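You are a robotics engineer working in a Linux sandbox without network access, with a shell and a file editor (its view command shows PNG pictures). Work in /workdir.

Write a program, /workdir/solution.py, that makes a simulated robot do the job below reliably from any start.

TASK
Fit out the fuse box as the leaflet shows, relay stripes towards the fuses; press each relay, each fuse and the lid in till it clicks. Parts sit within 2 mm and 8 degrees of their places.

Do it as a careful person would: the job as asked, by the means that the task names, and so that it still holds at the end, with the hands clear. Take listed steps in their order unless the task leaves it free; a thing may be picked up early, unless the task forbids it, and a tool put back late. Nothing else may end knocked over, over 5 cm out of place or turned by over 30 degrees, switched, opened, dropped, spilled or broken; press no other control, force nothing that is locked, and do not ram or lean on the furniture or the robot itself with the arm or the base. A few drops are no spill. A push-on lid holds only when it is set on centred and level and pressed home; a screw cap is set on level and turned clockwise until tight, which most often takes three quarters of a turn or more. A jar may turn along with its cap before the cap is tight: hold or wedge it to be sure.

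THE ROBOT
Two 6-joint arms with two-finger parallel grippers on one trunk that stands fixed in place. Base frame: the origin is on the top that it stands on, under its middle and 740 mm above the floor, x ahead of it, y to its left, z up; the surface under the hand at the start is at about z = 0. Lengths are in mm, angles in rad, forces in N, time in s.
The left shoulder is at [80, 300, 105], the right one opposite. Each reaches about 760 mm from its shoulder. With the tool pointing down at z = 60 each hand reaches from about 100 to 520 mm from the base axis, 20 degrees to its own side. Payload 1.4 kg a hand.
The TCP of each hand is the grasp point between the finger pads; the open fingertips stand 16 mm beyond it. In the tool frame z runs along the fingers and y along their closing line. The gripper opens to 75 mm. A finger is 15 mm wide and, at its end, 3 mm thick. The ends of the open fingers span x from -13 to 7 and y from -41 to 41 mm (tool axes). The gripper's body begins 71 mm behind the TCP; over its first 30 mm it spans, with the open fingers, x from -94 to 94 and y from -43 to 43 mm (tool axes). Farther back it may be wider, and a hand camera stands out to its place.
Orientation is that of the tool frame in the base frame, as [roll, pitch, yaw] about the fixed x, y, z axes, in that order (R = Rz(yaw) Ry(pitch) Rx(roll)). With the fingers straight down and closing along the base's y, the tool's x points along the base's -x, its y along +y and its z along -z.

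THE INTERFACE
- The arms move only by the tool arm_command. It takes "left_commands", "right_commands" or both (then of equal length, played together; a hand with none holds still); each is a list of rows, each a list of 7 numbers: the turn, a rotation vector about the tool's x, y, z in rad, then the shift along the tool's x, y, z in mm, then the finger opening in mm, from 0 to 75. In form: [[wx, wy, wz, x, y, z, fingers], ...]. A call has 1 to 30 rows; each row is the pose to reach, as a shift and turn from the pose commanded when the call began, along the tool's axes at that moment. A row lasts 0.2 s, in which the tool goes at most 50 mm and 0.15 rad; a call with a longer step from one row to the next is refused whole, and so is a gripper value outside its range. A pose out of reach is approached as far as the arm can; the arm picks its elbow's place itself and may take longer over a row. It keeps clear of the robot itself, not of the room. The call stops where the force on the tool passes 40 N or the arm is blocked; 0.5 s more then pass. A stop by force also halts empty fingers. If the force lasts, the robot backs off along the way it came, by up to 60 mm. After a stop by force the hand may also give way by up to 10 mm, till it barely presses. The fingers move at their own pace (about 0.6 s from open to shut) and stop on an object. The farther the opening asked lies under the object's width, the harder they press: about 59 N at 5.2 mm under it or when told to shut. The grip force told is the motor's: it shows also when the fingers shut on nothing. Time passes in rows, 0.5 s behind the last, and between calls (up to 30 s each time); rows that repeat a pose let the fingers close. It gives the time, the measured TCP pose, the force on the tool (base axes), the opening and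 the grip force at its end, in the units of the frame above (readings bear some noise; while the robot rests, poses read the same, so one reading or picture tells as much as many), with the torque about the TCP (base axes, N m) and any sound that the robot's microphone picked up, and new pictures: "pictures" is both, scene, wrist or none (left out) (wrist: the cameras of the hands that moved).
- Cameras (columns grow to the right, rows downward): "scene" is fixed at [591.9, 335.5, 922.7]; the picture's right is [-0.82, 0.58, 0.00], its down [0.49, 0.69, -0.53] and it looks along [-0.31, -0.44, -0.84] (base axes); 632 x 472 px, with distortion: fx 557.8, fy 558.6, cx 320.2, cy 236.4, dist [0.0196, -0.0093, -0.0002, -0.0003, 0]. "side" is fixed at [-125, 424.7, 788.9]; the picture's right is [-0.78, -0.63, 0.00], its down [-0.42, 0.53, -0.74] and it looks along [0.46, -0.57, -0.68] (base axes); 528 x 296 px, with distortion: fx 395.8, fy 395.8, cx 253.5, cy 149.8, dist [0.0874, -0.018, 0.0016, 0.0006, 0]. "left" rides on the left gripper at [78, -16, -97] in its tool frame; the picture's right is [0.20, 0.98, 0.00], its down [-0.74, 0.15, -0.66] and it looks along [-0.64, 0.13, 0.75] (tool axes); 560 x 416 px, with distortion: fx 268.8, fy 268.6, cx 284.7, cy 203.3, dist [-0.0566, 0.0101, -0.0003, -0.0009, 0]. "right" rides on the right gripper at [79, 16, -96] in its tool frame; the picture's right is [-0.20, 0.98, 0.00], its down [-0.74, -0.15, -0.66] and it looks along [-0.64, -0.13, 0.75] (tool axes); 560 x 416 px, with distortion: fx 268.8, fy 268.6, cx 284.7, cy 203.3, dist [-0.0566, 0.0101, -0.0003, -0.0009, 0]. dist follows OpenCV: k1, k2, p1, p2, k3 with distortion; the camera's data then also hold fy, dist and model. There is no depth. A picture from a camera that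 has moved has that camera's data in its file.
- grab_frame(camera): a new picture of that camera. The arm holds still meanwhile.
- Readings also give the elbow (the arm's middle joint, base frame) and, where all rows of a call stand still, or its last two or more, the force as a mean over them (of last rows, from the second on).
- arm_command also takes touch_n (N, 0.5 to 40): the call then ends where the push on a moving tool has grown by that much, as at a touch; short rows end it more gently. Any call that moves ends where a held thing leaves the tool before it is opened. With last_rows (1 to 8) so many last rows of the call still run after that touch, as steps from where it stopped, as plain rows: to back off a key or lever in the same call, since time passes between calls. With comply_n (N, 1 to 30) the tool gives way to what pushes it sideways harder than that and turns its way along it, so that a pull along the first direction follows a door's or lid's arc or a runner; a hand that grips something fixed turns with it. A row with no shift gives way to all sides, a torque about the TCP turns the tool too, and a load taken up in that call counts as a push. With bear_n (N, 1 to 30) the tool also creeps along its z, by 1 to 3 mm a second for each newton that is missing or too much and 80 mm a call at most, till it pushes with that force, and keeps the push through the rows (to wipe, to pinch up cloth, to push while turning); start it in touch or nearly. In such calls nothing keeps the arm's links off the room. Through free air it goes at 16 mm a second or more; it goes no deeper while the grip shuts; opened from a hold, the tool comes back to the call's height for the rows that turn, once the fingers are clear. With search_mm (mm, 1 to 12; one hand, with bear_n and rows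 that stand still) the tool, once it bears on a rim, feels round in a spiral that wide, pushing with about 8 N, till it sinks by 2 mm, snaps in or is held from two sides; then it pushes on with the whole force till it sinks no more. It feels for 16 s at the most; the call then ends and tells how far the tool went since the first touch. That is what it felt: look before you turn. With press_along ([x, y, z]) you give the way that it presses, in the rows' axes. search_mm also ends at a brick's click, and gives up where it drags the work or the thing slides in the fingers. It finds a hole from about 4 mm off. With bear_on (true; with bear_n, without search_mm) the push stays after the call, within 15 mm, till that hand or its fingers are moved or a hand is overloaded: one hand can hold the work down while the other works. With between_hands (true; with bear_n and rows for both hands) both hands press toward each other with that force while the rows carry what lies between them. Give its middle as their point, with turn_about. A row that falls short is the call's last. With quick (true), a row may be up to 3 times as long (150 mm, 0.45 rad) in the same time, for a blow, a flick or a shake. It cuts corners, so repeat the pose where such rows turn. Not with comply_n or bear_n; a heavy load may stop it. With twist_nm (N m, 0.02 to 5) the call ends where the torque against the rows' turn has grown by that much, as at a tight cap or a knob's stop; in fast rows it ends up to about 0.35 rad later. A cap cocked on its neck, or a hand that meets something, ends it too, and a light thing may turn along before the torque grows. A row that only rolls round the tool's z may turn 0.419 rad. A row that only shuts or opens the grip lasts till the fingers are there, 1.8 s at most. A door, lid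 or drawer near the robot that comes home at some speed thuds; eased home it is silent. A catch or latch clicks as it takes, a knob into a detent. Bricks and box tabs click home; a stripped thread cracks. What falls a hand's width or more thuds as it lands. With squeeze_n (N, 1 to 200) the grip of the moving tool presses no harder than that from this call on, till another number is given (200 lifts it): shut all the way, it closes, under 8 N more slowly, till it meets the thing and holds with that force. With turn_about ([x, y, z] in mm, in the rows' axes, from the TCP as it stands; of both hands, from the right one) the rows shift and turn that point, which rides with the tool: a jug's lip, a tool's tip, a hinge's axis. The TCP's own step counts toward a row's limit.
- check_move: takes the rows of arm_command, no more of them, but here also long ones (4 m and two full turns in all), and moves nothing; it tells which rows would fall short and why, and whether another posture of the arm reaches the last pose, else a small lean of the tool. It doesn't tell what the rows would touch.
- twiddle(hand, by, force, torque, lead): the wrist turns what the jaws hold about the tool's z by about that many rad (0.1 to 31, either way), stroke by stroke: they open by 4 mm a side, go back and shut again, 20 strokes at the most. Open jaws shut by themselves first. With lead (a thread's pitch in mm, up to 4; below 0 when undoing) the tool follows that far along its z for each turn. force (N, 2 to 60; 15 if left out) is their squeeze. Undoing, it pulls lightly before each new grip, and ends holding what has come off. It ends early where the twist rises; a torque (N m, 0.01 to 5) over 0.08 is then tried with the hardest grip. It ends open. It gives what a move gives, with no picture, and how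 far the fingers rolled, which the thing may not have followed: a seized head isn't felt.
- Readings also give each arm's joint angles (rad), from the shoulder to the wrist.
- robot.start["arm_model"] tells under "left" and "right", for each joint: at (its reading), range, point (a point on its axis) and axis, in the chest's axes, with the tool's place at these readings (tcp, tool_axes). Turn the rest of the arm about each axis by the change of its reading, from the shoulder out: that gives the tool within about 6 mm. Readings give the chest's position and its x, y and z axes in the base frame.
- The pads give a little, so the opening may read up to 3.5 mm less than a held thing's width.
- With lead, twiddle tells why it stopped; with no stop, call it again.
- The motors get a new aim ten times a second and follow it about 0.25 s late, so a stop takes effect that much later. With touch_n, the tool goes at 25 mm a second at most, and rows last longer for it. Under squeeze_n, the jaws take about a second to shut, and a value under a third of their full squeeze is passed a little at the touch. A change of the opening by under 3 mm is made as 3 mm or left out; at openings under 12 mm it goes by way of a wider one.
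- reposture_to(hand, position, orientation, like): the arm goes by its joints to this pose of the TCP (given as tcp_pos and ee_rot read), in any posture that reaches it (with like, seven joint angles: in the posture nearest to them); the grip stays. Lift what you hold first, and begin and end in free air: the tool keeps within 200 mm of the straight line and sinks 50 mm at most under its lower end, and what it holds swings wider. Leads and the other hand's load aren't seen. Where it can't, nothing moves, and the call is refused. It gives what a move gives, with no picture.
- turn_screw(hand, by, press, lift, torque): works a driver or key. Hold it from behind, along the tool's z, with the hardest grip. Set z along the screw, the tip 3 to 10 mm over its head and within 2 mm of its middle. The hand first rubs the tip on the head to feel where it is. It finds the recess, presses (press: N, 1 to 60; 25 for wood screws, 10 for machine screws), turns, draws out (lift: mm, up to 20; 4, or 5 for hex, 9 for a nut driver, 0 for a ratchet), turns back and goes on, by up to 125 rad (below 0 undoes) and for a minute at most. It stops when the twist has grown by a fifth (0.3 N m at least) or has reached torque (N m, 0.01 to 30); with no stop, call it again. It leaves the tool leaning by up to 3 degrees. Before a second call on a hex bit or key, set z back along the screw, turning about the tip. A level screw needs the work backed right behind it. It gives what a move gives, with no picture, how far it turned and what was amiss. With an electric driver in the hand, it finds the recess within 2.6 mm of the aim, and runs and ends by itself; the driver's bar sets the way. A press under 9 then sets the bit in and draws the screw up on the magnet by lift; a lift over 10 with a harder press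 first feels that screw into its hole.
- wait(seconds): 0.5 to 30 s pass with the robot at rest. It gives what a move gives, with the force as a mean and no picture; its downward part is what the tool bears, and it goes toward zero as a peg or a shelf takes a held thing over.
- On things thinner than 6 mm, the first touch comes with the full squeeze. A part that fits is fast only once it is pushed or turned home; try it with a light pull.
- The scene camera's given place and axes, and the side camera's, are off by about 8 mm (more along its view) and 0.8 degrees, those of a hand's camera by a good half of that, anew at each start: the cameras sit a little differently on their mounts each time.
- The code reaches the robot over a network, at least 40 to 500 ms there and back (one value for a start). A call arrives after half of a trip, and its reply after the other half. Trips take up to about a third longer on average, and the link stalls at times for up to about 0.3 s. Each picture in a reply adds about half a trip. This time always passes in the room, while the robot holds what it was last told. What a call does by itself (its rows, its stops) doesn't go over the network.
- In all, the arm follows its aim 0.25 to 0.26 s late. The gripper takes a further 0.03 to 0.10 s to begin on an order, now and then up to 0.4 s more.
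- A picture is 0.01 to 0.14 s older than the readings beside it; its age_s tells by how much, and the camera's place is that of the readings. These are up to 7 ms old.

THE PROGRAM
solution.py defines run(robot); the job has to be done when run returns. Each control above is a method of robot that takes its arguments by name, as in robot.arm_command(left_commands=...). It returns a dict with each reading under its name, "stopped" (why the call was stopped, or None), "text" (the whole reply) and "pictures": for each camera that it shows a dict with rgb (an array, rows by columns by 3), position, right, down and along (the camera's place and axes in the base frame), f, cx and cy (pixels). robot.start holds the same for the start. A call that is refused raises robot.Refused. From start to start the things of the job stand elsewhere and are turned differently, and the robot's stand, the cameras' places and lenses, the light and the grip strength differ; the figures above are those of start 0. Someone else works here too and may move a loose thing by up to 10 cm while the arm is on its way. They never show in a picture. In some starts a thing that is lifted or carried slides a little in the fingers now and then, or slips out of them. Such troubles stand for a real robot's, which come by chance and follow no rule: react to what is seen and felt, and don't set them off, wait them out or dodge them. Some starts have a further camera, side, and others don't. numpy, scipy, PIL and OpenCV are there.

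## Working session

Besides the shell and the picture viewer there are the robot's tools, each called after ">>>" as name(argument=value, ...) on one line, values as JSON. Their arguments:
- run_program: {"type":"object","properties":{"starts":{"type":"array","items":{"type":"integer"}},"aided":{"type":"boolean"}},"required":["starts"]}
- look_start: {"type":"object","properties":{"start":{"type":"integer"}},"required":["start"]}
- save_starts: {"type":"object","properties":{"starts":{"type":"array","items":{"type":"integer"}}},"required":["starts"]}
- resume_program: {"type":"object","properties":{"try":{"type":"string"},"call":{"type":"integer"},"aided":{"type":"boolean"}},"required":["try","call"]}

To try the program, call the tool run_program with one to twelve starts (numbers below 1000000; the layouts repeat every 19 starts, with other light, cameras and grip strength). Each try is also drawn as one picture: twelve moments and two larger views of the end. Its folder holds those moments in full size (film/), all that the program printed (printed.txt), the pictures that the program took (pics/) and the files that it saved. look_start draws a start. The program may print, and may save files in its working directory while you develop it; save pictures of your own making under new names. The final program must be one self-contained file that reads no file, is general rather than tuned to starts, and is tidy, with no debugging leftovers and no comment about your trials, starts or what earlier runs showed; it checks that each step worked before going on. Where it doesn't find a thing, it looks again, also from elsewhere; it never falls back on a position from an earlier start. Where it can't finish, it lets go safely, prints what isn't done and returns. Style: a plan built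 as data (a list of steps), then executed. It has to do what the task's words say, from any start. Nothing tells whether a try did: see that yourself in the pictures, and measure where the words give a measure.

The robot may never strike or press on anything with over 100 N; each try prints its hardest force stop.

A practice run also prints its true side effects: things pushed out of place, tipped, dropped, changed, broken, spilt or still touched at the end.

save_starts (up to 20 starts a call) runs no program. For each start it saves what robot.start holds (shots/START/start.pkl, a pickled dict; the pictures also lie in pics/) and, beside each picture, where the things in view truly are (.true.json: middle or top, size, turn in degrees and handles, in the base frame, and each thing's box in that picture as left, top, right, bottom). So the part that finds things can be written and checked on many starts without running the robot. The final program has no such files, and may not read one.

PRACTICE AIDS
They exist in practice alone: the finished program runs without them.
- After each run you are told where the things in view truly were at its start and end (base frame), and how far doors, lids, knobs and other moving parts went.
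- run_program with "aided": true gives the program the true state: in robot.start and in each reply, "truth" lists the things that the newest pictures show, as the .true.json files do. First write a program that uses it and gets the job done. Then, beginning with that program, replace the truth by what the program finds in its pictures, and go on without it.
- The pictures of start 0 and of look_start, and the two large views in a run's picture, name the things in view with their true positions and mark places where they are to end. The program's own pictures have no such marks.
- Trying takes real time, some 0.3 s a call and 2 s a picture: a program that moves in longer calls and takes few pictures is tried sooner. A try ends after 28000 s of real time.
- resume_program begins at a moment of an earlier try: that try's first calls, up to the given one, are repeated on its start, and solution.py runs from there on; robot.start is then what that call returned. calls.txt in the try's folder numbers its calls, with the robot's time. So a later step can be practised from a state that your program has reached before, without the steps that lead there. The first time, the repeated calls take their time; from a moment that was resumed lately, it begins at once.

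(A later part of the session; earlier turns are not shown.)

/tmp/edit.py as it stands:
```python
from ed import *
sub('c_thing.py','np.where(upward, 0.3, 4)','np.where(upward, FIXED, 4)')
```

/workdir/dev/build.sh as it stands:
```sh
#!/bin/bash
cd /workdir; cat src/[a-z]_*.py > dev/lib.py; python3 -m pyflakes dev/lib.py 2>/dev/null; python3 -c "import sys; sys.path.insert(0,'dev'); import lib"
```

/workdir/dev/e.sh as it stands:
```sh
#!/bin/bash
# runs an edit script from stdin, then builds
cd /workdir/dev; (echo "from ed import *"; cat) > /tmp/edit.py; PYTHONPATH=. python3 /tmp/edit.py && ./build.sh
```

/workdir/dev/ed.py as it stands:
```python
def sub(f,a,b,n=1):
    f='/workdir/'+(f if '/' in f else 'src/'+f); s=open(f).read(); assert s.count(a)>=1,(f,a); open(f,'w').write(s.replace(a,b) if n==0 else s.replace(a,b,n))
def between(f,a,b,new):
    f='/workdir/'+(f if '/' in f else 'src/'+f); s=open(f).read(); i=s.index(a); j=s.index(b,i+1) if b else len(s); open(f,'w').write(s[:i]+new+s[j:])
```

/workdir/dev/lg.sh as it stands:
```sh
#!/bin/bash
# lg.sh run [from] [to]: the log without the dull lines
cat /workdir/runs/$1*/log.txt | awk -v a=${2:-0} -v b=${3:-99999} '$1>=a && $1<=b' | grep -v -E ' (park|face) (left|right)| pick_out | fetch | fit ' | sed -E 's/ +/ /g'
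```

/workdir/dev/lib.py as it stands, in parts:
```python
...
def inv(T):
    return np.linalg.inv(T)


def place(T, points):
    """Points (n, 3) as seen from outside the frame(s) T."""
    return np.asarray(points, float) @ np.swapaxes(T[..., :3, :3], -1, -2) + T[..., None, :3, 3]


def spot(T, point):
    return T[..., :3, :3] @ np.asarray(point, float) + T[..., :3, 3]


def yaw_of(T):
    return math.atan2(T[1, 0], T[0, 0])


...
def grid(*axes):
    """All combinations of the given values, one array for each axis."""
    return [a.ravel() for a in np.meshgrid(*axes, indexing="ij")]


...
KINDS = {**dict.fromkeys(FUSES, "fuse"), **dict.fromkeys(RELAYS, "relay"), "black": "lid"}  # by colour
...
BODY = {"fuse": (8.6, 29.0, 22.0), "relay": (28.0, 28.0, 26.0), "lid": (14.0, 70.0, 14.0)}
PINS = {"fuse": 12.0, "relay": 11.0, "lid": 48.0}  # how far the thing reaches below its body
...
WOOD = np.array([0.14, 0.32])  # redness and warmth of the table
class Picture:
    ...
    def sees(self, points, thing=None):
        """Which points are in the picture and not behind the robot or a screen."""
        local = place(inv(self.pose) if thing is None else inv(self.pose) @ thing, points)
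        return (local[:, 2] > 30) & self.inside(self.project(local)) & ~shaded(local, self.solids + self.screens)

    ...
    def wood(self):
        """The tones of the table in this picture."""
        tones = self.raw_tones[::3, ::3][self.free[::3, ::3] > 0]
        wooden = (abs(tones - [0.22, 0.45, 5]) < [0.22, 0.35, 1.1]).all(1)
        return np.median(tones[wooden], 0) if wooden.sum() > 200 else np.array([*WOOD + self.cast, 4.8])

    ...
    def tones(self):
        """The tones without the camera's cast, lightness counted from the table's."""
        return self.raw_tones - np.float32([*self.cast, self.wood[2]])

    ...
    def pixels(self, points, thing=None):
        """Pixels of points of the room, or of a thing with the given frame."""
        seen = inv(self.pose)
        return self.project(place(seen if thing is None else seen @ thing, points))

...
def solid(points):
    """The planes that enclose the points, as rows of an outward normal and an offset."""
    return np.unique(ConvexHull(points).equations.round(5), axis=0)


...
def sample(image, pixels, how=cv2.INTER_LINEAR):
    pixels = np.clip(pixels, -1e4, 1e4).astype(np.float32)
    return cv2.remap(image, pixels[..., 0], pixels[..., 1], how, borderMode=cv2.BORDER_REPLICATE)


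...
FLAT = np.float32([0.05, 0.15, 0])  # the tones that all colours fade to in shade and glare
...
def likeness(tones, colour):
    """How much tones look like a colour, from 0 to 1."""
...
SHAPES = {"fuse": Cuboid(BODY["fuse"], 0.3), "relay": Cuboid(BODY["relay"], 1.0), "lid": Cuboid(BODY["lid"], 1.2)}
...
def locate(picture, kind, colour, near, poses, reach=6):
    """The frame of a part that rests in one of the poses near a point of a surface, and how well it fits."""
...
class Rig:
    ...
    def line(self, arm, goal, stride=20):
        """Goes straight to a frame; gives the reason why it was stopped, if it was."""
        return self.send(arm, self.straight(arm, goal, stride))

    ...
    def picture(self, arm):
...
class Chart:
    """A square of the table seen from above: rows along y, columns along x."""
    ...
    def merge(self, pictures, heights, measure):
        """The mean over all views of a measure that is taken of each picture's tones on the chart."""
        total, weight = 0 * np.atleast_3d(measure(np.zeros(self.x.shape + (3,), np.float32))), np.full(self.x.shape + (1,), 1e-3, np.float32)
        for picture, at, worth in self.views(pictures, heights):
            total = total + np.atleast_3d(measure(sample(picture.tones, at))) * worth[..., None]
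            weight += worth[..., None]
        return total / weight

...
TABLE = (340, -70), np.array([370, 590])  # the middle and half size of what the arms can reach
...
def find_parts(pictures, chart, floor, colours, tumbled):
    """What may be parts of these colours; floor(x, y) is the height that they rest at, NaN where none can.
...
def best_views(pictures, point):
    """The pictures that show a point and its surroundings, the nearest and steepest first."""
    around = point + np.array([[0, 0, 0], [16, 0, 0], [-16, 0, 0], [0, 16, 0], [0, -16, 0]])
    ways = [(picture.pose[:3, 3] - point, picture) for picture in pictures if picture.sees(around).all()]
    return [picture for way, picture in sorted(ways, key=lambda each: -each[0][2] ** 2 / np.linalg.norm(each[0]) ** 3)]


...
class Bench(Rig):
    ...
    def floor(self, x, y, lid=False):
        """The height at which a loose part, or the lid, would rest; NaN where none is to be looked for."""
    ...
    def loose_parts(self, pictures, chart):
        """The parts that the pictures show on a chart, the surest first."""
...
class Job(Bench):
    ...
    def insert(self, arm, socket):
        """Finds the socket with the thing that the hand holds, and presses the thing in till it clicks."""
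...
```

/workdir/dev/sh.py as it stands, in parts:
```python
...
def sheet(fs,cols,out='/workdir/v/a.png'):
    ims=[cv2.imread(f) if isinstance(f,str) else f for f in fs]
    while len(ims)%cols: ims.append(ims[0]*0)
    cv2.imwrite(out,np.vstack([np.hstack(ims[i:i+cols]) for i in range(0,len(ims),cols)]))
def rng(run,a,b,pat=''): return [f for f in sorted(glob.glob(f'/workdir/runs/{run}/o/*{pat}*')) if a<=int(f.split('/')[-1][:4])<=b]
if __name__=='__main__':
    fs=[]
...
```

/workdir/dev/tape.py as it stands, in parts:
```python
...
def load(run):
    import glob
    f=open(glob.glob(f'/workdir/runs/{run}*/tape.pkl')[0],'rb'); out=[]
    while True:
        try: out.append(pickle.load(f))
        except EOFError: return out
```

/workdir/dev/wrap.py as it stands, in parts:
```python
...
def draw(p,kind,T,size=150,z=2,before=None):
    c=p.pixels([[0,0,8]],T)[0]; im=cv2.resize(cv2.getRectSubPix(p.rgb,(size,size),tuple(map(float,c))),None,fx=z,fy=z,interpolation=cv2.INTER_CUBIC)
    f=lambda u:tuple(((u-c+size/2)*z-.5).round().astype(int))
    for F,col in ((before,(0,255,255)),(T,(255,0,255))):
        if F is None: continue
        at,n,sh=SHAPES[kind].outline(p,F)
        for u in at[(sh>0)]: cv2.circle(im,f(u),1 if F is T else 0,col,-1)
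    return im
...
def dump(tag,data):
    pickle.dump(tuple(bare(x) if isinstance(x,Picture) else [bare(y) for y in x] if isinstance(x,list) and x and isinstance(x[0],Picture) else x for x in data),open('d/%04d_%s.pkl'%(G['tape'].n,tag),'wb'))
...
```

View /workdir/v/a.png

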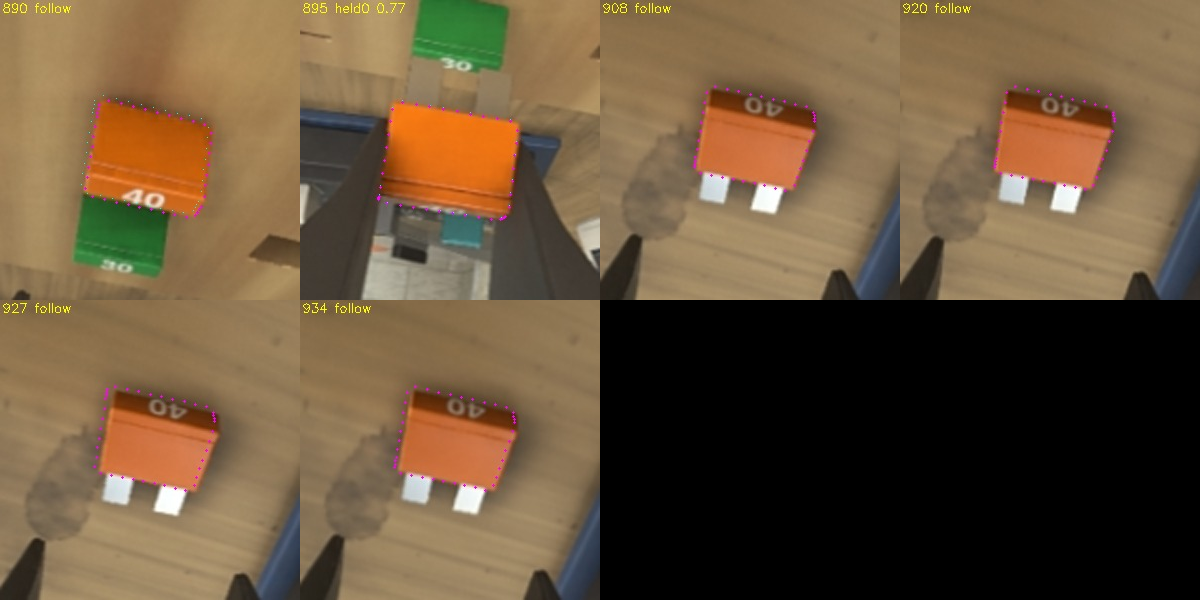

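```bash
cd /workdir; cat dev/t_tones.py; cat dev/t_loc.py; cat dev/plot.py; cat src/g_scene.py
```

```text
import sys,pickle,glob; sys.path.insert(0,'/workdir/dev')
from lib import *
import lib,wrap,sh
S=collections.defaultdict(list)
for fn in sorted(sum([glob.glob(f'/workdir/runs/{r}*/d/*{t}*') for r in sys.argv[1].split(',') for t in ('follow','held','offer')],[])):
    d=pickle.load(open(fn,'rb')); p,c=d[:2]; k=KINDS[c]
    if k=='lid': continue
    T=d[3]@d[2] if 'held' in fn else d[2]
    if int(fn.split('/')[-1][:4])%3 and 'held' in fn and p.hand=='right': continue
    h=SHAPES[k].half; m=SHAPES[k].middle; eye=spot(inv(T),p.pose[:3,3])-m
    T,s=fit_outline(p,k,c if 'follow' in fn else in_shade(c),T,np.r_[rad([.3]*3),2,2,2],axes=shift(*m))
    if s<0.3: continue
    for a in range(3):
        sg=np.sign(eye[a])
        if (abs(eye[a])-h[a])/np.linalg.norm(eye)<0.3: continue
        P=np.stack(grid(*[[sg*h[i]] if i==a else np.array([-.55,0,.55])*h[i] if h[i]>6 or a!=2 else [0] for i in range(3)]),-1)+m
        if a==2 and k=='fuse': P=np.array([[0,y,m[2]+sg*h[2]] for y in ((-11,11) if sg>0 else (-1,1))])
        v=p.sees(P,T)
        if v.sum()>=2: S[c].append(np.r_[np.median(sample(p.tones,p.pixels(P[v],T)[None])[0],0),'follow' in fn])
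W=330;ims=[]
for c,v in S.items():
    im=np.full((W,W,3),255,np.uint8); r,w=np.meshgrid(np.linspace(-1.6,1.6,W),np.linspace(1.6,-1.6,W))
    L=likeness(np.dstack([r,w,0*r+(0.4 if c=='white' else 0)]),c); im=(im*(1-0.25*L[...,None])).astype(np.uint8); f=lambda a,b:(int((a+1.6)/3.2*W),int((1.6-b)/3.2*W))
    cv2.line(im,f(-2,0),f(2,0),(200,)*3); cv2.line(im,f(0,-2),f(0,2),(200,)*3); cv2.circle(im,f(*WOOD),5,(0,120,200),1)
    for a,b,l,fo in v: cv2.circle(im,f(a,b),2 if fo else 1,(0,0,255) if l>0.1 else (0,160,0) if l>-0.6 else (255,0,0) if l>-1.1 else (0,0,0),-1)
    cv2.putText(im,c,(3,14),0,.5,(0,0,0)); cv2.rectangle(im,(0,0),(W-1,W-1),(0,0,0)); ims.append(im)
sh.sheet(ims,4)
import sys,pickle,glob; sys.path.insert(0,'/workdir/dev')
from lib import *
import lib,wrap,sh
np.set_printoptions(precision=2,suppress=True,linewidth=200)
ims=[];n=bad=0;low=0
for fn in sorted(sum([glob.glob(f'/workdir/runs/{r}*/d/*loose*') for r in sys.argv[1].split(',')],[])):
    pics,corner,found,holder,box,truth=pickle.load(open(fn,'rb'))
    if len(pics)>1: continue
    p=pics[0]
    for t in truth:
        c,k=(t['name'].split()+[''])[:2]
        if k not in sys.argv[2].split(',') or t['name'].count(' ')>1 or t['centre'][2]>20: continue
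        C=np.array(t['centre'],float)
        if np.abs(C[:2]-corner-140).max()>100 or not best_views([p],C): continue
        T,s=locate(p,k,c,np.r_[C[:2],0],('flat','upright','inverted') if len(sys.argv)>3 else ('flat',),7.5)
        d=(spot(T,[0,0,(BODY[k][2]-PINS[k])/2])-C); n+=1
        ok=np.hypot(*d[:2])<4.8 and abs(T[2,2])<.5
        if not ok or s<0.5:
            bad+=(not ok) and s>0.45; low+=s<.5
            im=wrap.draw(p,k,T,100,2); a,b=(p.pixels([[0,0,8],[0,0,-14]],T)); cv2.line(im,(100,100),tuple((100+2*(b-a)).astype(int)),(255,255,0),1)
            cv2.putText(im,'%s %s %.2f %s'%(fn.split('/')[-3][-1:],fn.split('/')[-1][:4],s,'' if ok else 'BAD'),(2,12),0,.42,(255,0,0),1); ims.append((ok,im[...,::-1]))
print(n,'bad',bad,'low',low,len(ims)); ims=[i for _,i in sorted(ims,key=lambda e:e[0])]
if ims: sh.sheet(ims[:32],8)
import numpy as np, cv2
def panel(series,w=400,h=250,title='',lines=True):
    im=np.full((h,w,3),255,np.uint8); X=np.concatenate([s[0] for s in series]); Y=np.concatenate([s[1] for s in series])
    x0,x1,y0,y1=np.nanmin(X),np.nanmax(X),np.nanmin(Y),np.nanmax(Y); x1+=1e-9; y1+=1e-9
    px=lambda x,y:(int(35+(x-x0)/(x1-x0)*(w-45)),int(h-18-(y-y0)/(y1-y0)*(h-36)))
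    for v in np.linspace(y0,y1,5): cv2.putText(im,'%.2f'%v,(0,px(x0,v)[1]+3),0,.33,(0,0,0)); cv2.line(im,px(x0,v),px(x1,v),(230,)*3)
    for v in np.linspace(x0,x1,5): cv2.putText(im,'%.2f'%v,(px(v,y0)[0]-15,h-4),0,.33,(0,0,0))
    if y0<0<y1: cv2.line(im,px(x0,0),px(x1,0),(150,)*3)
    if x0<0<x1: cv2.line(im,px(0,y0),px(0,y1),(150,)*3)
    for (x,y),c in zip(series,[(200,0,0),(0,0,220),(0,150,0),(0,140,220),(200,0,200),(0,0,0)]*9):
        P=[px(a,b) for a,b in zip(x,y) if np.isfinite(a+b)]
        for p in P: cv2.circle(im,p,2,c,-1)
        if lines: cv2.polylines(im,[np.array(P)],False,c)
    cv2.putText(im,title,(40,12),0,.45,(0,0,0)); return im
def sheet(ims,cols):
    while len(ims)%cols: ims.append(ims[0]*0)
    cv2.imwrite('/workdir/v/a.png',np.vstack([np.hstack(ims[i:i+cols]) for i in range(0,len(ims),cols)]))


# ------------------------------------------------------------ finding things

class Thing:
    """A part or the lid. Its frame is in the room while it rests, on the tool while it is held."""

    def __init__(self, colour, T, fit=1.0):
        self.colour, self.kind, self.T, self.fit = colour, KINDS[colour], T, fit
        self.striped = self.kind != "relay"  # whether it is known which way round it is

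    def read_stripe(self, picture, T):
        """Turns a relay's frame to its stripe, if the picture shows that at T; gives the turn."""
        scores = stripe_scores(picture, T)
        quarters = turn(2, scores.argmax() * math.pi / 2 * (scores.max() > 0.15))
        self.T, self.striped = self.T @ quarters, self.striped or scores.max() > 0.15
        return quarters

    @property
    def middle(self):
        return spot(self.T, SHAPES[self.kind].middle)

    def blocks(self):
        thick, wide, tall = BODY[self.kind]
        x, y = {"fuse": (1, 12.5), "relay": (10, 10), "lid": (60, 135)}[self.kind]
        return [block(self.T, [-thick / 2, -wide / 2, 0], [thick / 2, wide / 2, tall]),
                block(self.T, [-x, -y, -PINS[self.kind]], [x, y, 0])]

    def balls(self):
        return block_balls(self.blocks(), 12 if self.kind == "lid" else 5)


class Chart:
    """A square of the table seen from above: rows along y, columns along x."""

    def __init__(self, middle, half, step):
        self.corner, self.step = np.array(middle[:2], float) - half + step / 2, step
        self.x, self.y = np.meshgrid(*(c + np.arange(0, 2 * h, step) for c, h in zip(self.corner, np.broadcast_to(half, 2))))

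    def views(self, pictures, heights):
        """For each picture: where the cells at these heights are in it, and how good its view of them is."""
        points = np.stack(np.broadcast_arrays(self.x, self.y, heights), -1).reshape(-1, 3)
        for picture in pictures:
            local = place(inv(picture.pose), points)
            lengths = np.linalg.norm(local, axis=1)
            steep = (picture.pose[2, 3] - points[:, 2]) / lengths
            at = picture.project(local).reshape(*self.x.shape, 2).astype(np.float32)
            worth = (steep * 300 / lengths) ** 4 * (steep > 0.55) * (local[:, 2] > 0.55 * lengths) * (lengths < 560)
            if worth.any():
                yield picture, at, (worth.reshape(self.x.shape) * sample(picture.free, at)).astype(np.float32)

    def merge(self, pictures, heights, measure):
        """The mean over all views of a measure that is taken of each picture's tones on the chart."""
        total, weight = 0 * np.atleast_3d(measure(np.zeros(self.x.shape + (3,), np.float32))), np.full(self.x.shape + (1,), 1e-3, np.float32)
        for picture, at, worth in self.views(pictures, heights):
            total = total + np.atleast_3d(measure(sample(picture.tones, at))) * worth[..., None]
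            weight += worth[..., None]
        return total / weight

    def match(self, image, shapes, yaws):
        """For each yaw, the best place for a pattern of rectangles as a score and a frame, the best first."""
        reach = max(math.hypot(abs(x) + a, abs(y) + b) for x, y, a, b, _ in shapes)
        size = 2 * math.ceil(reach / self.step) + 1
        pattern = drawing([size * self.step / 2] * 2, self.step, shapes)
        pattern /= pattern[pattern > 0].sum()
        found = []
        for yaw in yaws:
            turned = cv2.warpAffine(pattern, cv2.getRotationMatrix2D((size // 2, size // 2), -math.degrees(yaw), 1), (size, size))
            _, score, _, cell = cv2.minMaxLoc(cv2.filter2D(image, -1, turned, borderType=cv2.BORDER_CONSTANT))
            found.append((score, planar(*self.corner + np.array(cell) * self.step, yaw)))
        return sorted(found, key=lambda each: -each[0])


TABLE = (340, -70), np.array([370, 590])  # the middle and half size of what the arms can reach
ALL_ROUND = rad(np.arange(0, 360, 4))


def find_box(picture, usable):
    """Seeks the box all over a picture whose own place may be known only roughly; gives what track_print does."""
    chart = Chart(picture.at_height([picture.centre - [0, 60]], BOX_HEIGHT)[0], 330, 2.5)

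    def lines(tones):
        light, plain = tones[..., 2], blur(likeness(tones, "metal"), 2)
        return np.clip(blur(light, 0.8) - blur(light, 2), -0.05, 0.1) * plain * ramp(blur(light, 5), 0.3, -0.2)

    image = chart.merge([picture], BOX_HEIGHT, lines)[..., 0]
    shapes = [(x, y, a + (value > 0), b + (value > 0), value) for x, y, a, b, value in print_shapes()]
    for _, ground in chart.match(image, shapes, ALL_ROUND)[:4]:
        guess = shift(z=BOX_HEIGHT) @ ground
        box, count, weight = seek_print(picture, guess, np.ones(len(PRINT_POINTS), bool), 48)
        if box[2, 2] > 0.97 and count > max(0.6 * usable(box).sum(), 60):
            slipped = max(track_print(picture, box @ shift(x), usable(box @ shift(x)))[1] for x in (-62, 62))
            if count > 1.08 * slipped:
                return box, count, weight
    return None, 0, None


def find_holder(pictures):
    """The frame under the middle of the board that holds parts, or None."""
    def holes(tones):
        dark = cv2.morphologyEx(tones[..., 2], cv2.MORPH_BLACKHAT, np.ones((27, 27)))
        return ramp(dark, 0.1, 0.6) * ramp(blur(tones[..., 1], 12), 0.1, 0.25)

    slots = SLOTS["fuse"] + SLOTS["relay"]
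    shapes = [(0, 0, 110, 85, -0.05)] + [(x, y, a + 4, b + 4, -0.3) for x, y, a, b in slots] + [(*slot, 1) for slot in slots]
    chart = Chart(*TABLE, 2)
    _, T = chart.match(chart.merge(pictures, HOLDER[2], holes)[..., 0], shapes, ALL_ROUND)[0]
    chart = Chart(T[:2, 3], 165, 1)
    score, T = chart.match(chart.merge(pictures, HOLDER[2], holes)[..., 0], shapes, yaw_of(T) + rad(np.arange(-3, 3.1, 0.5)))[0]
    return T if score > 0.25 else None


def find_leaflet(pictures):
    """The frame in the middle of the leaflet's foot, x pointing behind it, or None."""
    chart = Chart(*TABLE, 3)
    image = chart.merge(pictures, 0, lambda tones: likeness(tones, "metal") * ramp(tones[..., 2], -0.6, -0.1))[..., 0]
    score, T = chart.match(image, [(6, 0, 24, 240, -1), (15, 0, 15, 210, 1)], rad(np.arange(-30, 31, 1.5)))[0]
    return T if score > 0.55 else None


def find_lid(pictures, floor):
    """The lid, where it waits on the table, or None."""
    def bar(tones):
        dark = cv2.morphologyEx(tones[..., 2], cv2.MORPH_BLACKHAT, np.ones((13, 13)))
        return ramp(dark, 0.1, 0.5) * blur(likeness(tones, "metal"), 10)

    chart = Chart(*TABLE, 2.5)
    image = chart.merge(pictures, LID_TOP + 10, bar)[..., 0] * cv2.erode(np.float32(floor(chart.x, chart.y, True) == 0), np.ones((25, 25)))
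    score, T = chart.match(image, [(0, 0, 22, 50, -0.35), (0, 0, 7, 35, 1)], ALL_ROUND[:45])[0]
    return Thing("black", shift(z=LID_TOP) @ T) if score > 0.2 else None


def find_parts(pictures, chart, floor, colours, tumbled):
    """What may be parts of these colours; floor(x, y) is the height that they rest at, NaN where none can.

    Only where one may have `tumbled` is it taken to stand on its head or its pins.
    """
    heights = floor(chart.x, chart.y)
    radii = np.hypot(*np.meshgrid(*[np.arange(-16, 17) * chart.step] * 2))
    disc, ring = (radii < 10).astype(np.float32), ((radii > 25) & (radii < 32)).astype(np.float32)
    for kind, lift in (("fuse", np.where(heights == HOLDER[2], 18, 7)), ("relay", 23)):
        own = [colour for colour in colours if KINDS[colour] == kind]
        if not own:
            continue
        images = chart.merge(pictures, np.nan_to_num(heights) + lift, lambda tones: np.dstack([likeness(tones, c) for c in own]))
        for colour, image in zip(own, np.moveaxis(images, -1, 0)):
            blobs = cv2.filter2D(image, -1, disc / disc.sum() - ring / ring.sum()) * np.isfinite(heights)
            for _ in range(6):
                cell = np.unravel_index(blobs.argmax(), blobs.shape)
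                if blobs[cell] < 0.15:
                    break
                near = np.array([chart.x[cell], chart.y[cell], heights[cell]])
                blobs[np.hypot(chart.x - near[0], chart.y - near[1]) < 20] = 0
                views = best_views(pictures, near + [0, 0, 10])[:2]
                fits = [locate(picture, kind, colour, near, ("flat", "sunk")[:1 + (near[2] == HOLDER[2])]) for picture in views]
                if tumbled and all(share < 0.25 for _, share in fits):
                    fits = [locate(picture, kind, colour, near, ("inverted", "upright")) for picture in views]
                    fits = [(T, share - 0.2) for T, share in fits]
                if fits:
                    yield Thing(colour, max(fits, key=lambda each: each[1])[0], np.mean([share for _, share in fits]))


def best_views(pictures, point):
    """The pictures that show a point and its surroundings, the nearest and steepest first."""
    around = point + np.array([[0, 0, 0], [16, 0, 0], [-16, 0, 0], [0, 16, 0], [0, -16, 0]])
    ways = [(picture.pose[:3, 3] - point, picture) for picture in pictures if picture.sees(around).all()]
    return [picture for way, picture in sorted(ways, key=lambda each: -each[0][2] ** 2 / np.linalg.norm(each[0]) ** 3)]
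```

```bash
cd /workdir; cat > dev/t_tones.py <<'E'
import sys,pickle,glob; sys.path.insert(0,'/workdir/dev')
from lib import *
import lib,wrap,sh,os
S=collections.defaultdict(list)
def add(p,c,T,tag,fn):
    k=KINDS[c]; h=SHAPES[k].half; m=SHAPES[k].middle; eye=spot(inv(T),p.pose[:3,3])-m
    for a in range(3):
        sg=np.sign(eye[a])
        if (abs(eye[a])-h[a])/np.linalg.norm(eye)<0.35: continue
        P=np.stack(grid(*[[sg*h[i]] if i==a else np.array([-.5,0,.5])*h[i] if h[i]>6 or a!=2 else [0] for i in range(3)]),-1)+m
        if a==2 and k=='fuse' or a==1 and k=='fuse': continue
        v=p.sees(P,T)
        if v.sum()>=4: S[c].append(np.r_[np.median(sample(p.tones,p.pixels(P[v],T)[None])[0],0),tag])
if len(sys.argv)>1:
  for fn in sorted(sum([glob.glob(f'/workdir/runs/{r}*/d/*{t}*') for r in sys.argv[1].split(',') for t in ('follow','loose')],[])):
    d=pickle.load(open(fn,'rb'))
    if 'follow' in fn:
        if d[1]!='black': add(d[0],d[1],d[2],1,fn)
        S['wood'].append(np.r_[d[0].wood-[*d[0].cast,d[0].wood[2]],1])
    else:
        for c,T,f in d[2]:
            if f>0.45 and any(c in t['name'] and np.linalg.norm(np.array(t['centre'])-T[:3,3])<20 for t in d[5]):
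                for p in best_views(d[0],T[:3,3])[:3]: add(p,c,T,0,fn)
  pickle.dump(S,open('/tmp/tones.pkl','wb'))
S=pickle.load(open('/tmp/tones.pkl','rb'))
W=330;ims=[]
for c,v in S.items():
    im=np.full((W,W,3),255,np.uint8); r,w=np.meshgrid(np.linspace(-1.6,1.6,W),np.linspace(1.6,-1.6,W))
    f=lambda a,b:(int((a+1.6)/3.2*W),int((1.6-b)/3.2*W))
    if c!='wood': L=likeness(np.dstack([r,w,0*r+(0.4 if c=='white' else 0)]),c); im=(im*(1-0.25*L[...,None])).astype(np.uint8)
    cv2.line(im,f(-2,0),f(2,0),(200,)*3); cv2.line(im,f(0,-2),f(0,2),(200,)*3); cv2.circle(im,f(*WOOD),5,(0,120,200),1)
    for a,b,l,fo in v: cv2.circle(im,f(a,b),2 if fo else 1,(0,0,255) if l>0.1 else (0,160,0) if l>-0.6 else (255,0,0) if l>-1.1 else (0,0,0),-1)
    cv2.putText(im,c,(3,14),0,.5,(0,0,0)); cv2.rectangle(im,(0,0),(W-1,W-1),(0,0,0)); ims.append(im)
    if c in('grey','white'): print(c,np.percentile(np.array(v)[:,2],[0,2,10,50,90,98,100]).round(2))
sh.sheet(ims,4)
E
time python3 dev/t_tones.py 029,030,031,032
```

```text
grey [-1.1 -0.9 -0.6 -0.2 -0.   0.1  0.3]
white [-0.4 -0.3 -0.1  0.4  0.6  0.6  0.7]
real	0m31.356s
user	0m30.328s
sys	0m1.144s
```

View /workdir/v/a.png

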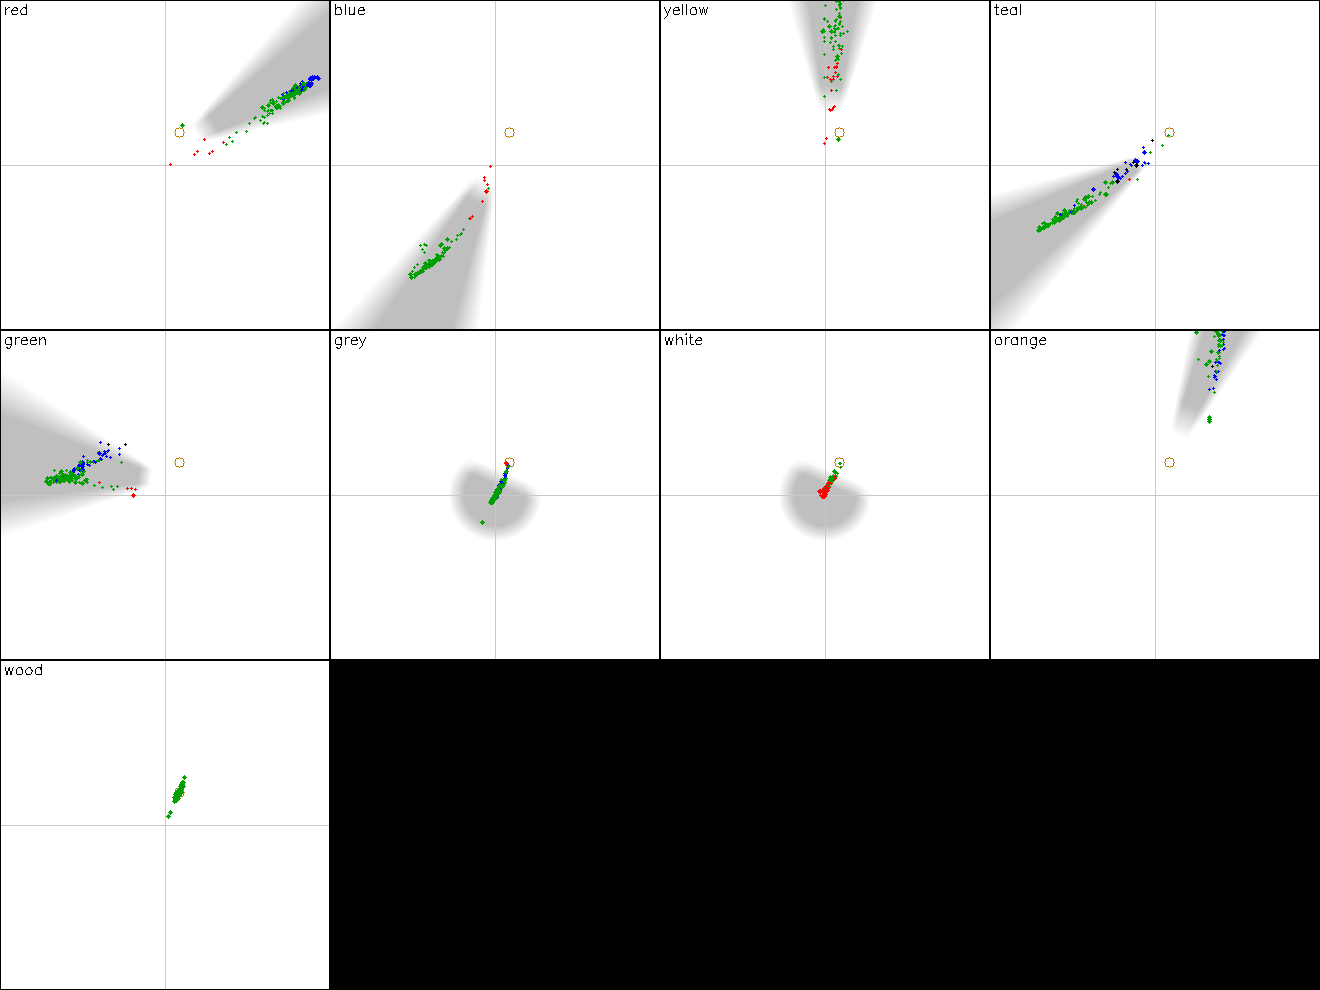

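```bash
cd /workdir; dev/e.sh <<'E'
between('c_thing','FLAT = np.float32','# The range of lightness','''# Each colour as a wedge of tones: where it points, its way and spread in degrees, and its least depth.
HUES = {"red": ((0.03, -0.08), 34, 12, 0.42), "orange": ((0.42, 0), 83, 10, 0.55), "yellow": ((0.06, 0.1), 89, 11, 0.53),
        "green": ((0.4, 0.2), 177, 18, 0.62), "teal": ((0.05, 0.15), 213, 14, 0.25), "blue": ((0.05, 0.15), 245, 14, 0.45)}
''')
sub('c_thing','''    red, warm, _ = np.moveaxis(tones - FLAT, -1, 0)
    hue, width, least = HUES[colour]
''','''    tip, hue, width, least = HUES[colour]
    red, warm = np.moveaxis(tones[..., :2] - np.float32(tip), -1, 0)
''')
sub('f_rig','''        picture.solids = [solid(place(inv(picture.pose), points)) for points in corners]
''','''        solids = [solid(place(inv(picture.pose), points)) for points in corners]
        picture.solids = [planes for planes in solids if planes[:, 3].max() > 20]  # nearer ones are too coarse
''')
E
cat dev/ed.py; grep -n "FLAT\|# The range" src/*; python3 dev/t_tones.py; cp v/a.png v/b.png
for r in 19 22; do dev/lg.sh 032_start$r | grep -v 'no place' | grep -B22 -A22 'no white' | cut -c1-120 | grep -E 'STEP|white'; done
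```

```text
def sub(f,a,b,n=1):
    f='/workdir/'+(f if '/' in f else 'src/'+f); s=open(f).read(); assert s.count(a)>=1,(f,a); open(f,'w').write(s.replace(a,b) if n==0 else s.replace(a,b,n))
def between(f,a,b,new):
    f='/workdir/'+(f if '/' in f else 'src/'+f); s=open(f).read(); i=s.index(a); j=s.index(b,i+1) if b else len(s); open(f,'w').write(s[:i]+new+s[j:])
src/c_thing.py:5:FLAT = np.float32([0.05, 0.15, 0])  # the tones that all colours fade to in shade and glare
src/c_thing.py:9:# The range of lightness of what has no hue.
src/c_thing.py:24:    red, warm, _ = np.moveaxis(tones - FLAT, -1, 0)
grey [-1.1 -0.9 -0.6 -0.2 -0.   0.1  0.3]
white [-0.4 -0.3 -0.1  0.4  0.6  0.6  0.7]
 147 319.9 === STEP 2 relay 2, white
 203 411.9 inspect <white [ 713.3 -472.7 14. ] z[-0.5 -0.9 0. ] fit0.41>
 273 545.4 TROUBLE no white relay is to be seen
 330 666.1 inspect <white [385.4 57.2 33. ] z[-0. -0. 1.] fit0.68>
 334 699.4 -> <white [386.9 58.3 33. ] z[ 0. -0. 1.] fit0.97>
 334 699.4 -> <white [386.9 58.3 33. ] z[ 0. -0. 1.] fit0.97>
 335 703.4 pick <white [386.9 58.3 33. ] z[ 0. -0. 1.] fit0.97> <grip left w28 o42 ready0 s6.9>
 337 709.2 follow moved [ 0. 0. -0.2 0.1 -0.8 -0. ] <white [386.1 58.3 33. ] z[-0. -0. 1.] fit0.97> true white relay [38
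 339 716.8 shut left <white [386.1 58.3 33. ] z[-0. -0. 1.] fit0.97> [ 0. 0. -90.5 386.1 58.3 20. ] 28.00
 342 720.0 held white moved [-0. -0. 0. 0.1 0.2 0.1] share 0.92 at [385.9 60.3 86.1] true white relay [385. 59. 82.]
 347 731.3 inspect <white [244.9 283.9 14. ] z[-0.5 0.9 0. ] fit1.00>
 350 734.1 -> <white [244.6 281.7 14. ] z[-0.5 0.9 -0. ] fit0.75>
 350 734.1 -> <white [244.6 281.7 14. ] z[-0.5 0.9 -0. ] fit0.75>
 352 737.3 pick <white [244.6 281.7 14. ] z[-0.5 0.9 -0. ] fit0.75> <grip left w28 o42 ready1 s6.7>
 355 743.6 follow moved [-0.5 -0. 0. 0. 0.2 -0.1] <white [244.9 281.8 14. ] z[-0.5 0.9 -0. ] fit0.75> true white relay [
 357 751.3 shut left <white [244.9 281.8 14. ] z[-0.5 0.9 -0. ] fit0.75> [-48. -80.4 -48. 251.1 270.3 14. ] 28.00
 164 354.3 === STEP 2 relay 2, white
 231 474.1 inspect <white [ 683.5 -266.4 14. ] z[-1. 0.2 0. ] fit0.36>
 296 608.1 TROUBLE no white relay is to be seen
 358 742.7 inspect <white [387. 211.5 33. ] z[ 0. -0. 1.] fit0.61>
 363 770.7 -> <white [386.6 206.2 33. ] z[ 0. -0. 1.] fit0.89>
 363 770.7 -> <white [386.6 206.2 33. ] z[ 0. -0. 1.] fit0.89>
 364 773.8 pick <white [386.6 206.2 33. ] z[ 0. -0. 1.] fit0.89> <grip left w28 o42 ready0 s6.9>
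 366 779.8 follow moved [ 0. -0. -0.5 0.5 1.3 0. ] <white [387.8 205.7 33. ] z[ 0. -0. 1.] fit0.89> true white relay [38
 368 787.7 shut left <white [387.8 205.7 33. ] z[ 0. -0. 1.] fit0.89> [ 0. 0. -90.5 387.8 205.7 20. ] 28.00
 371 790.7 held white moved [-0. -0. 0. -0.2 0.3 -0.2] share 0.85 at [387.9 206.1 88. ] true white relay [387. 208. 82.]
 376 800.0 inspect <white [182.4 135.8 14. ] z[-1. 0. 0.] fit1.00>
 383 818.6 -> <white [179.9 135.1 14. ] z[-1. -0. -0.] fit0.69>
 383 818.6 -> <white [179.9 135.1 14. ] z[-1. -0. -0.] fit0.69>
 385 822.3 pick <white [179.9 135.1 14. ] z[-1. -0. -0.] fit0.69> <grip left w28 o42 ready1 s6.4>
 388 826.8 follow moved [ 0.6 0. -0. -0. 0.1 1. ] <white [178.9 135. 14. ] z[-1. -0.1 -0. ] fit0.69> true white relay [1
 390 834.9 shut left <white [178.9 135. 14. ] z[-1. -0.1 -0. ] fit0.69> [ 2.3 -90. 2.3 191.9 135.7 14. ] 28.00Traceback (most recent call last):
  File "/tmp/edit.py", line 2, in <module>
    between('c_thing','FLAT = np.float32','# The range of lightness','''# Each colour as a wedge of tones: where it points, its way and spread in degrees, and its least depth.
    ~~~~~~~^^^^^^^^^^^^^^^^^^^^^^^^^^^^^^^^^^^^^^^^^^^^^^^^^^^^^^^^^^^^^^^^^^^^^^^^^^^^^^^^^^^^^^^^^^^^^^^^^^^^^^^^^^^^^^^^^^^^^^^^^^^^^^^^^^^^^^^^^^^^^^^^^^^^^^^^^^^^^^^^^^^^
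    HUES = {"red": ((0.03, -0.08), 34, 12, 0.42), "orange": ((0.42, 0), 83, 10, 0.55), "yellow": ((0.06, 0.1), 89, 11, 0.53),
    ^^^^^^^^^^^^^^^^^^^^^^^^^^^^^^^^^^^^^^^^^^^^^^^^^^^^^^^^^^^^^^^^^^^^^^^^^^^^^^^^^^^^^^^^^^^^^^^^^^^^^^^^^^^^^^^^^^^^^^^^^
            "green": ((0.4, 0.2), 177, 18, 0.62), "teal": ((0.05, 0.15), 213, 14, 0.25), "blue": ((0.05, 0.15), 245, 14, 0.45)}
            ^^^^^^^^^^^^^^^^^^^^^^^^^^^^^^^^^^^^^^^^^^^^^^^^^^^^^^^^^^^^^^^^^^^^^^^^^^^^^^^^^^^^^^^^^^^^^^^^^^^^^^^^^^^^^^^^^^^
    ''')
    ^^^^
  File "/workdir/dev/ed.py", line 4, in between
    f='/workdir/'+(f if '/' in f else 'src/'+f); s=open(f).read(); i=s.index(a); j=s.index(b,i+1) if b else len(s); open(f,'w').write(s[:i]+new+s[j:])
                                                   ~~~~^^^
FileNotFoundError: [Errno 2] No such file or directory: '/workdir/src/c_thing'
```

View /workdir/v/b.png

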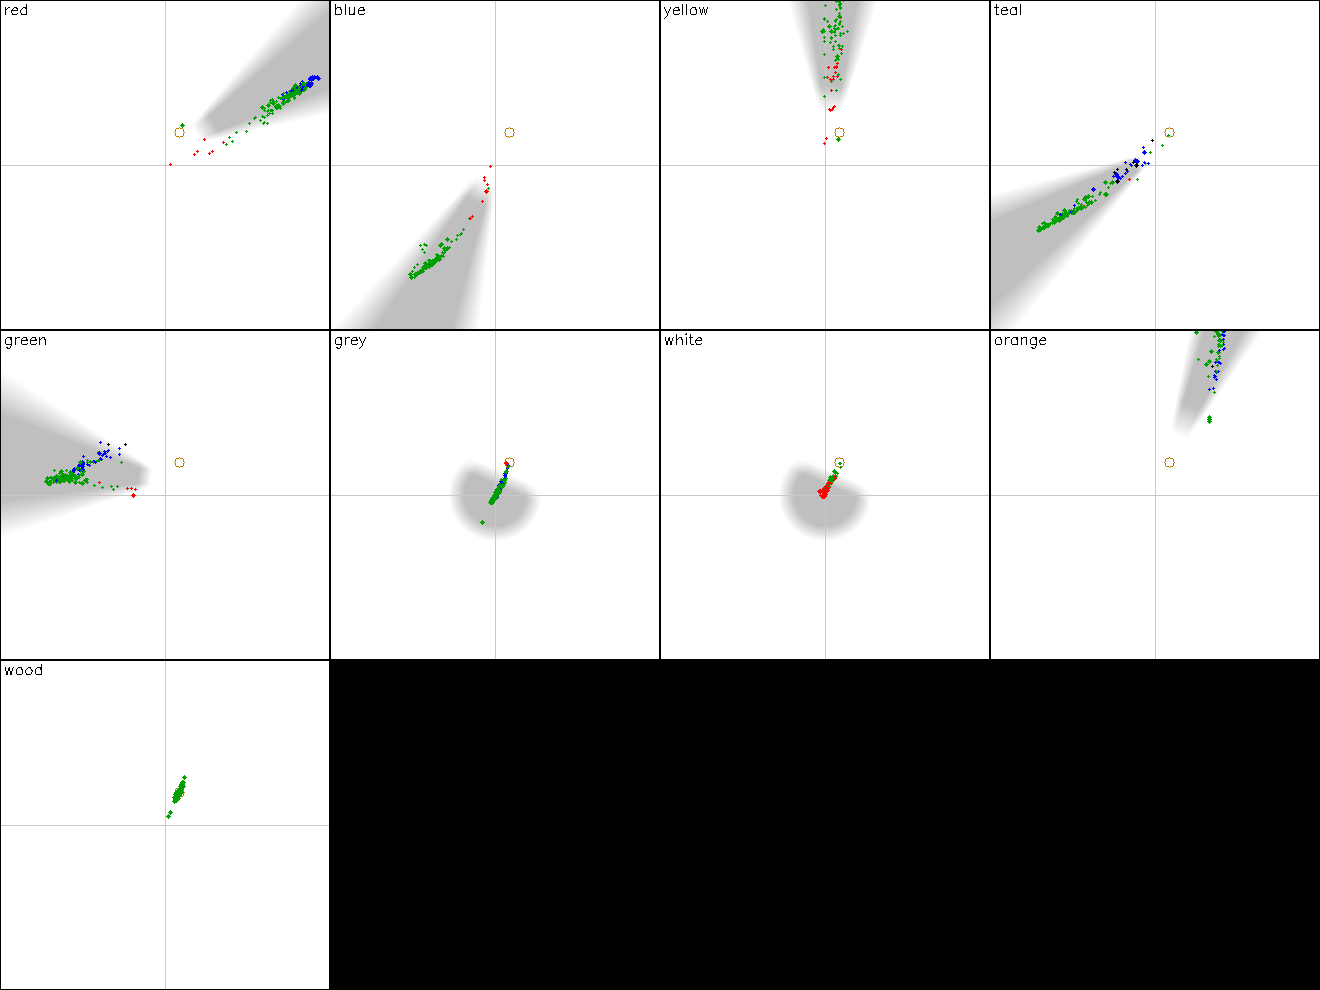

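```bash
cd /workdir; sed -i "s#'src/'+f)#'src/'+f.replace('.py','')+'.py')#" dev/ed.py; dev/e.sh <<'E'
between('c_thing','FLAT = np.float32','# The range of lightness','''# Each colour as a wedge of tones: where it points, its way and spread in degrees, and its least depth.
HUES = {"red": ((0.03, -0.08), 34, 12, 0.42), "orange": ((0.42, 0), 83, 10, 0.55), "yellow": ((0.06, 0.1), 89, 11, 0.53),
        "green": ((0.4, 0.2), 177, 18, 0.62), "teal": ((0.05, 0.15), 213, 14, 0.25), "blue": ((0.05, 0.15), 245, 14, 0.45)}
''')
sub('c_thing','''    red, warm, _ = np.moveaxis(tones - FLAT, -1, 0)
    hue, width, least = HUES[colour]
''','''    tip, hue, width, least = HUES[colour]
    red, warm = np.moveaxis(tones[..., :2] - np.float32(tip), -1, 0)
''')
sub('f_rig','''        picture.solids = [solid(place(inv(picture.pose), points)) for points in corners]
''','''        solids = [solid(place(inv(picture.pose), points)) for points in corners]
        picture.solids = [planes for planes in solids if planes[:, 3].max() > 20]  # nearer ones are too coarse
''')
E
cat > dev/t_parts.py <<'E'
"""t_parts.py runs [multi|single] : part finding against the truth"""
import sys,pickle,glob,time; sys.path.insert(0,'/workdir/dev')
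from lib import *
import lib,wrap,sh
from multiprocessing import Pool
np.set_printoptions(precision=2,suppress=True,linewidth=200)
def state(fn):
    d,n=fn.rsplit('/',1); S=sorted(glob.glob(d+'/*state*')); b=[s for s in S if s.rsplit('/',1)[1]<n[:4]+'z']
    return pickle.load(open(b[-1] if b else S[0],'rb'))[2] if S else None
def crop(p,C,text,T=None,k=None):
    if T is not None: im=wrap.draw(p,k,T,100,2); c=p.pixels([[0,0,8]],T)[0]; a,b=(p.pixels([[0,0,8],[0,0,-14]],T)); cv2.line(im,(100,100),tuple((100+2*(b-a)).astype(int)),(255,255,0),1)
    else: im=cv2.resize(cv2.getRectSubPix(p.rgb,(100,100),tuple(map(float,p.pixels([C])[0]))),None,fx=2,fy=2,interpolation=cv2.INTER_CUBIC)
    cv2.putText(im,text,(2,12),0,.42,(255,0,0),1); return im[...,::-1]
def one(fn):
    pics,corner,found,holder,box,truth=pickle.load(open(fn,'rb'))
    if (len(pics)>1)!=(sys.argv[2]=='multi'): return []
    job=state(fn)
    if job is None: return []
    job.upset=False; job.holder=holder
    chart=Chart(*TABLE,2) if len(pics)>1 else Chart(corner+139,140,2)
    c0=time.process_time(); parts=job.loose_parts(pics,chart); out=[]; least=0.3 if len(pics)>1 else 0.45
    tag=fn.split('/')[-3][-2:]+' '+fn.split('/')[-1][:4]; used=set()
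    if len(pics)>1:
        t0=[x for x in sorted(glob.glob(fn.rsplit('/',1)[0]+'/*loose*'))]
        tp=open(fn.rsplit('/',2)[0]+'/tape.pkl','rb'); N=int(fn.split('/')[-1][:4]); T={}
        try:
            while True:
                n,_,_,r=pickle.load(tp)
                if n>N: break
                for t in r.get('truth') or []:
                    key=next((k for k in T if k[0]==t['name'] and np.linalg.norm(np.array(T[k]['centre'])-t['centre'])<15),(t['name'],n,len(T))); T[key]=t; t['n']=n
        except EOFError: pass
        truth=[t for t in T.values() if t['n']>N-70]
    for t in truth or []:
        c,k=(t['name'].split()+[''])[:2]
        if k not in('fuse','relay') or t['name'].count(' ')>1 or t['centre'][2]>35: continue
        C=np.array(t['centre'],float)
        m=[p for p in parts if p.colour==c and np.hypot(*(spot(p.T,[0,0,(BODY[k][2]-PINS[k])/2])-C)[:2])<(6 if len(pics)==1 else 16) and (abs(p.T[2,2])>.5)==(C[2]>20) and p.fit>least]
        used|={id(p) for p in m}
        if len(pics)==1 and np.abs(C[:2]-corner-140).max()>(14 if len(sys.argv)>3 else 100): continue
        V=best_views(pics,C)
        if not V: 
            if len(pics)>1: out.append(('unseen',tag+' '+t['name']+str(C),None))
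            continue
        if m: out.append(('ok',m[0].fit,None)); continue
        T,s=locate(V[0],k,c,np.r_[C[:2],20*(C[2]>20)],('flat','sunk')[:1+(C[2]>20)])
        out.append(('miss',tag+' '+t['name']+str(C),crop(V[0],C,'%s %s %.2f'%(tag,c,s),T,k)))
    for p in parts:
        if id(p) not in used and p.fit>least and best_views(pics,p.middle):
            out.append(('false',tag+' %s %.2f'%(p.colour,p.fit)+str(p.middle),crop(best_views(pics,p.middle)[0],0,'%s F %s %.2f'%(tag,p.colour,p.fit),p.T,p.kind)))
    out.append(('cpu',time.process_time()-c0,None))
    return out
if __name__=='__main__':
    fs=sorted(sum([glob.glob(f'/workdir/runs/{r}*/d/*loose*') for r in sys.argv[1].split(',')],[]))
    R=sum(Pool(2).map(one,fs,1),[])
    print(collections.Counter(r[0] for r in R),'fit pct',np.percentile([r[1] for r in R if r[0]=='ok'],[5,25,50]),'cpu',np.mean([r[1] for r in R if r[0]=='cpu']))
    for r in R:
        if r[0]=='unseen': print(r[1])
    for k,o in (('miss','a'),('false','b')):
        ims=[r[2] for r in R if r[0]==k]
        if ims: sh.sheet(ims[::1+len(ims)//33][:32],8,f'/workdir/v/{o}.png')
E
export OMP_NUM_THREADS=1 OPENBLAS_NUM_THREADS=1; time python3 dev/t_parts.py 032 multi
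```

```text
Counter({'ok': 197, 'cpu': 18, 'false': 13, 'miss': 6}) fit pct [0.48 0.69 0.8 ] cpu 8.876652996666666
real	1m22.344s
user	2m37.313s
sys	0m2.960s
```

View /workdir/v/a.png

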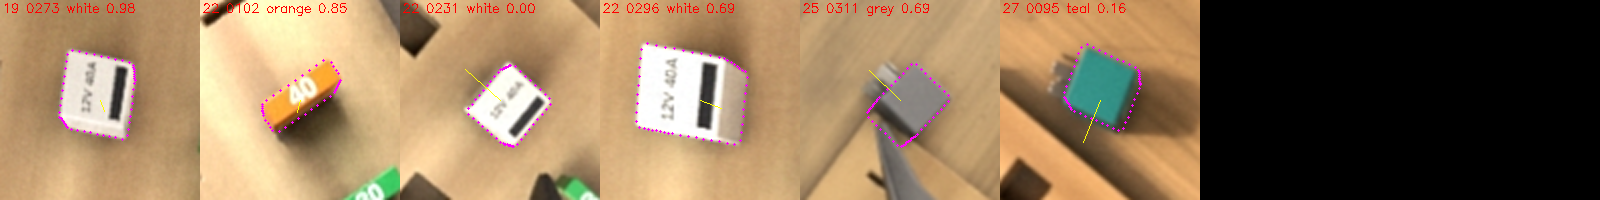

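```bash
cd /workdir; cat > /tmp/a.py <<'E'
import sys; sys.path.insert(0,'/workdir/dev')
from lib import *
import pickle,glob,t_parts,lib
np.set_printoptions(precision=1,suppress=True,linewidth=200)
ims=[]
for r,n,col in (('19','0273','white'),('22','0296','white'),('22','0102','orange')):
    fn=f'/workdir/runs/032_start{r}/d/{n}_loose.pkl'
    pics,corner,found,holder,box,truth=pickle.load(open(fn,'rb'))
    job=t_parts.state(fn); job.holder=holder; job.upset=False
    chart=Chart(*TABLE,2)
    print(r,'leaflet',None if job.leaflet is None else job.leaflet[:2,3],'holder',holder[:2,3],np.degrees(yaw_of(holder)))
    for p in find_parts(pics,chart,job.floor,[col],False): print(p.middle,p.T[:3,2],round(p.fit,2))
    h=job.floor(chart.x,chart.y)
    im=chart.merge(pics,np.nan_to_num(h)+23,lambda t:likeness(t,col))[...,0]
    ims.append(np.dstack([im,im,np.maximum(im,0.3*np.isnan(h))])*255)
cv2.imwrite('/workdir/v/a.png',np.hstack(ims))
E
python3 /tmp/a.py
```

```text
19 leaflet [ 526.5 -190.5] holder [355.5  91.5] 0.0
[387.7  58.5  33. ] [-0.  0.  1.] 0.73
[ 663.9 -430.    14. ] [-0.9 -0.5  0. ] 0.01
[ 524.6 -372.8   14. ] [-0.6  0.8 -0. ] 0.12
[ 560.3 -399.1   14. ] [-0.8  0.6 -0. ] 0.21
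[ 658.4 -416.3   14. ] [ 0.9  0.4 -0. ] 0.03
[ 524.  -360.9   14. ] [-0.6  0.8 -0. ] 0.0
22 leaflet [535.5 -43.5] holder [354.5 239.5] 0.0
[387.3 207.2  33. ] [ 0. -0.  1.] 0.47
[184.3 482.7  14. ] [-0.6 -0.8 -0. ] 0.06
[703.1 181.2  14. ] [-0.8 -0.6 -0. ] 0.12
[164.6 507.7  14. ] [-0.9 -0.3 -0. ] 0.08
[163.5 521.3  14. ] [ 0.3 -1.   0. ] 0.11
[266.3 525.1  14. ] [-1.   0.2  0. ] 0.12
22 leaflet [535.5 -43.5] holder [354.5 240.5] 0.0
[ 306.6 -623.3    4.3] [-0.9 -0.5 -0. ] 0.0
[ 264.  -595.     4.3] [ 0. -1.  0.] 0.0
[ 321.3 -647.7    4.3] [ 0.9 -0.4  0. ] 0.0
[ 251.2 -665.3    4.3] [ 0.7 -0.7  0. ] 0.0
[ 244.8 -595.2    4.3] [ 0. -1.  0.] 0.0
[ 303.5 -623.7    4.3] [ 0.4 -0.9 -0. ] 0.0[ WARN:0@8.076] global loadsave.cpp:1063 imwrite_ Unsupported depth image for selected encoder is fallbacked to CV_8U.
```

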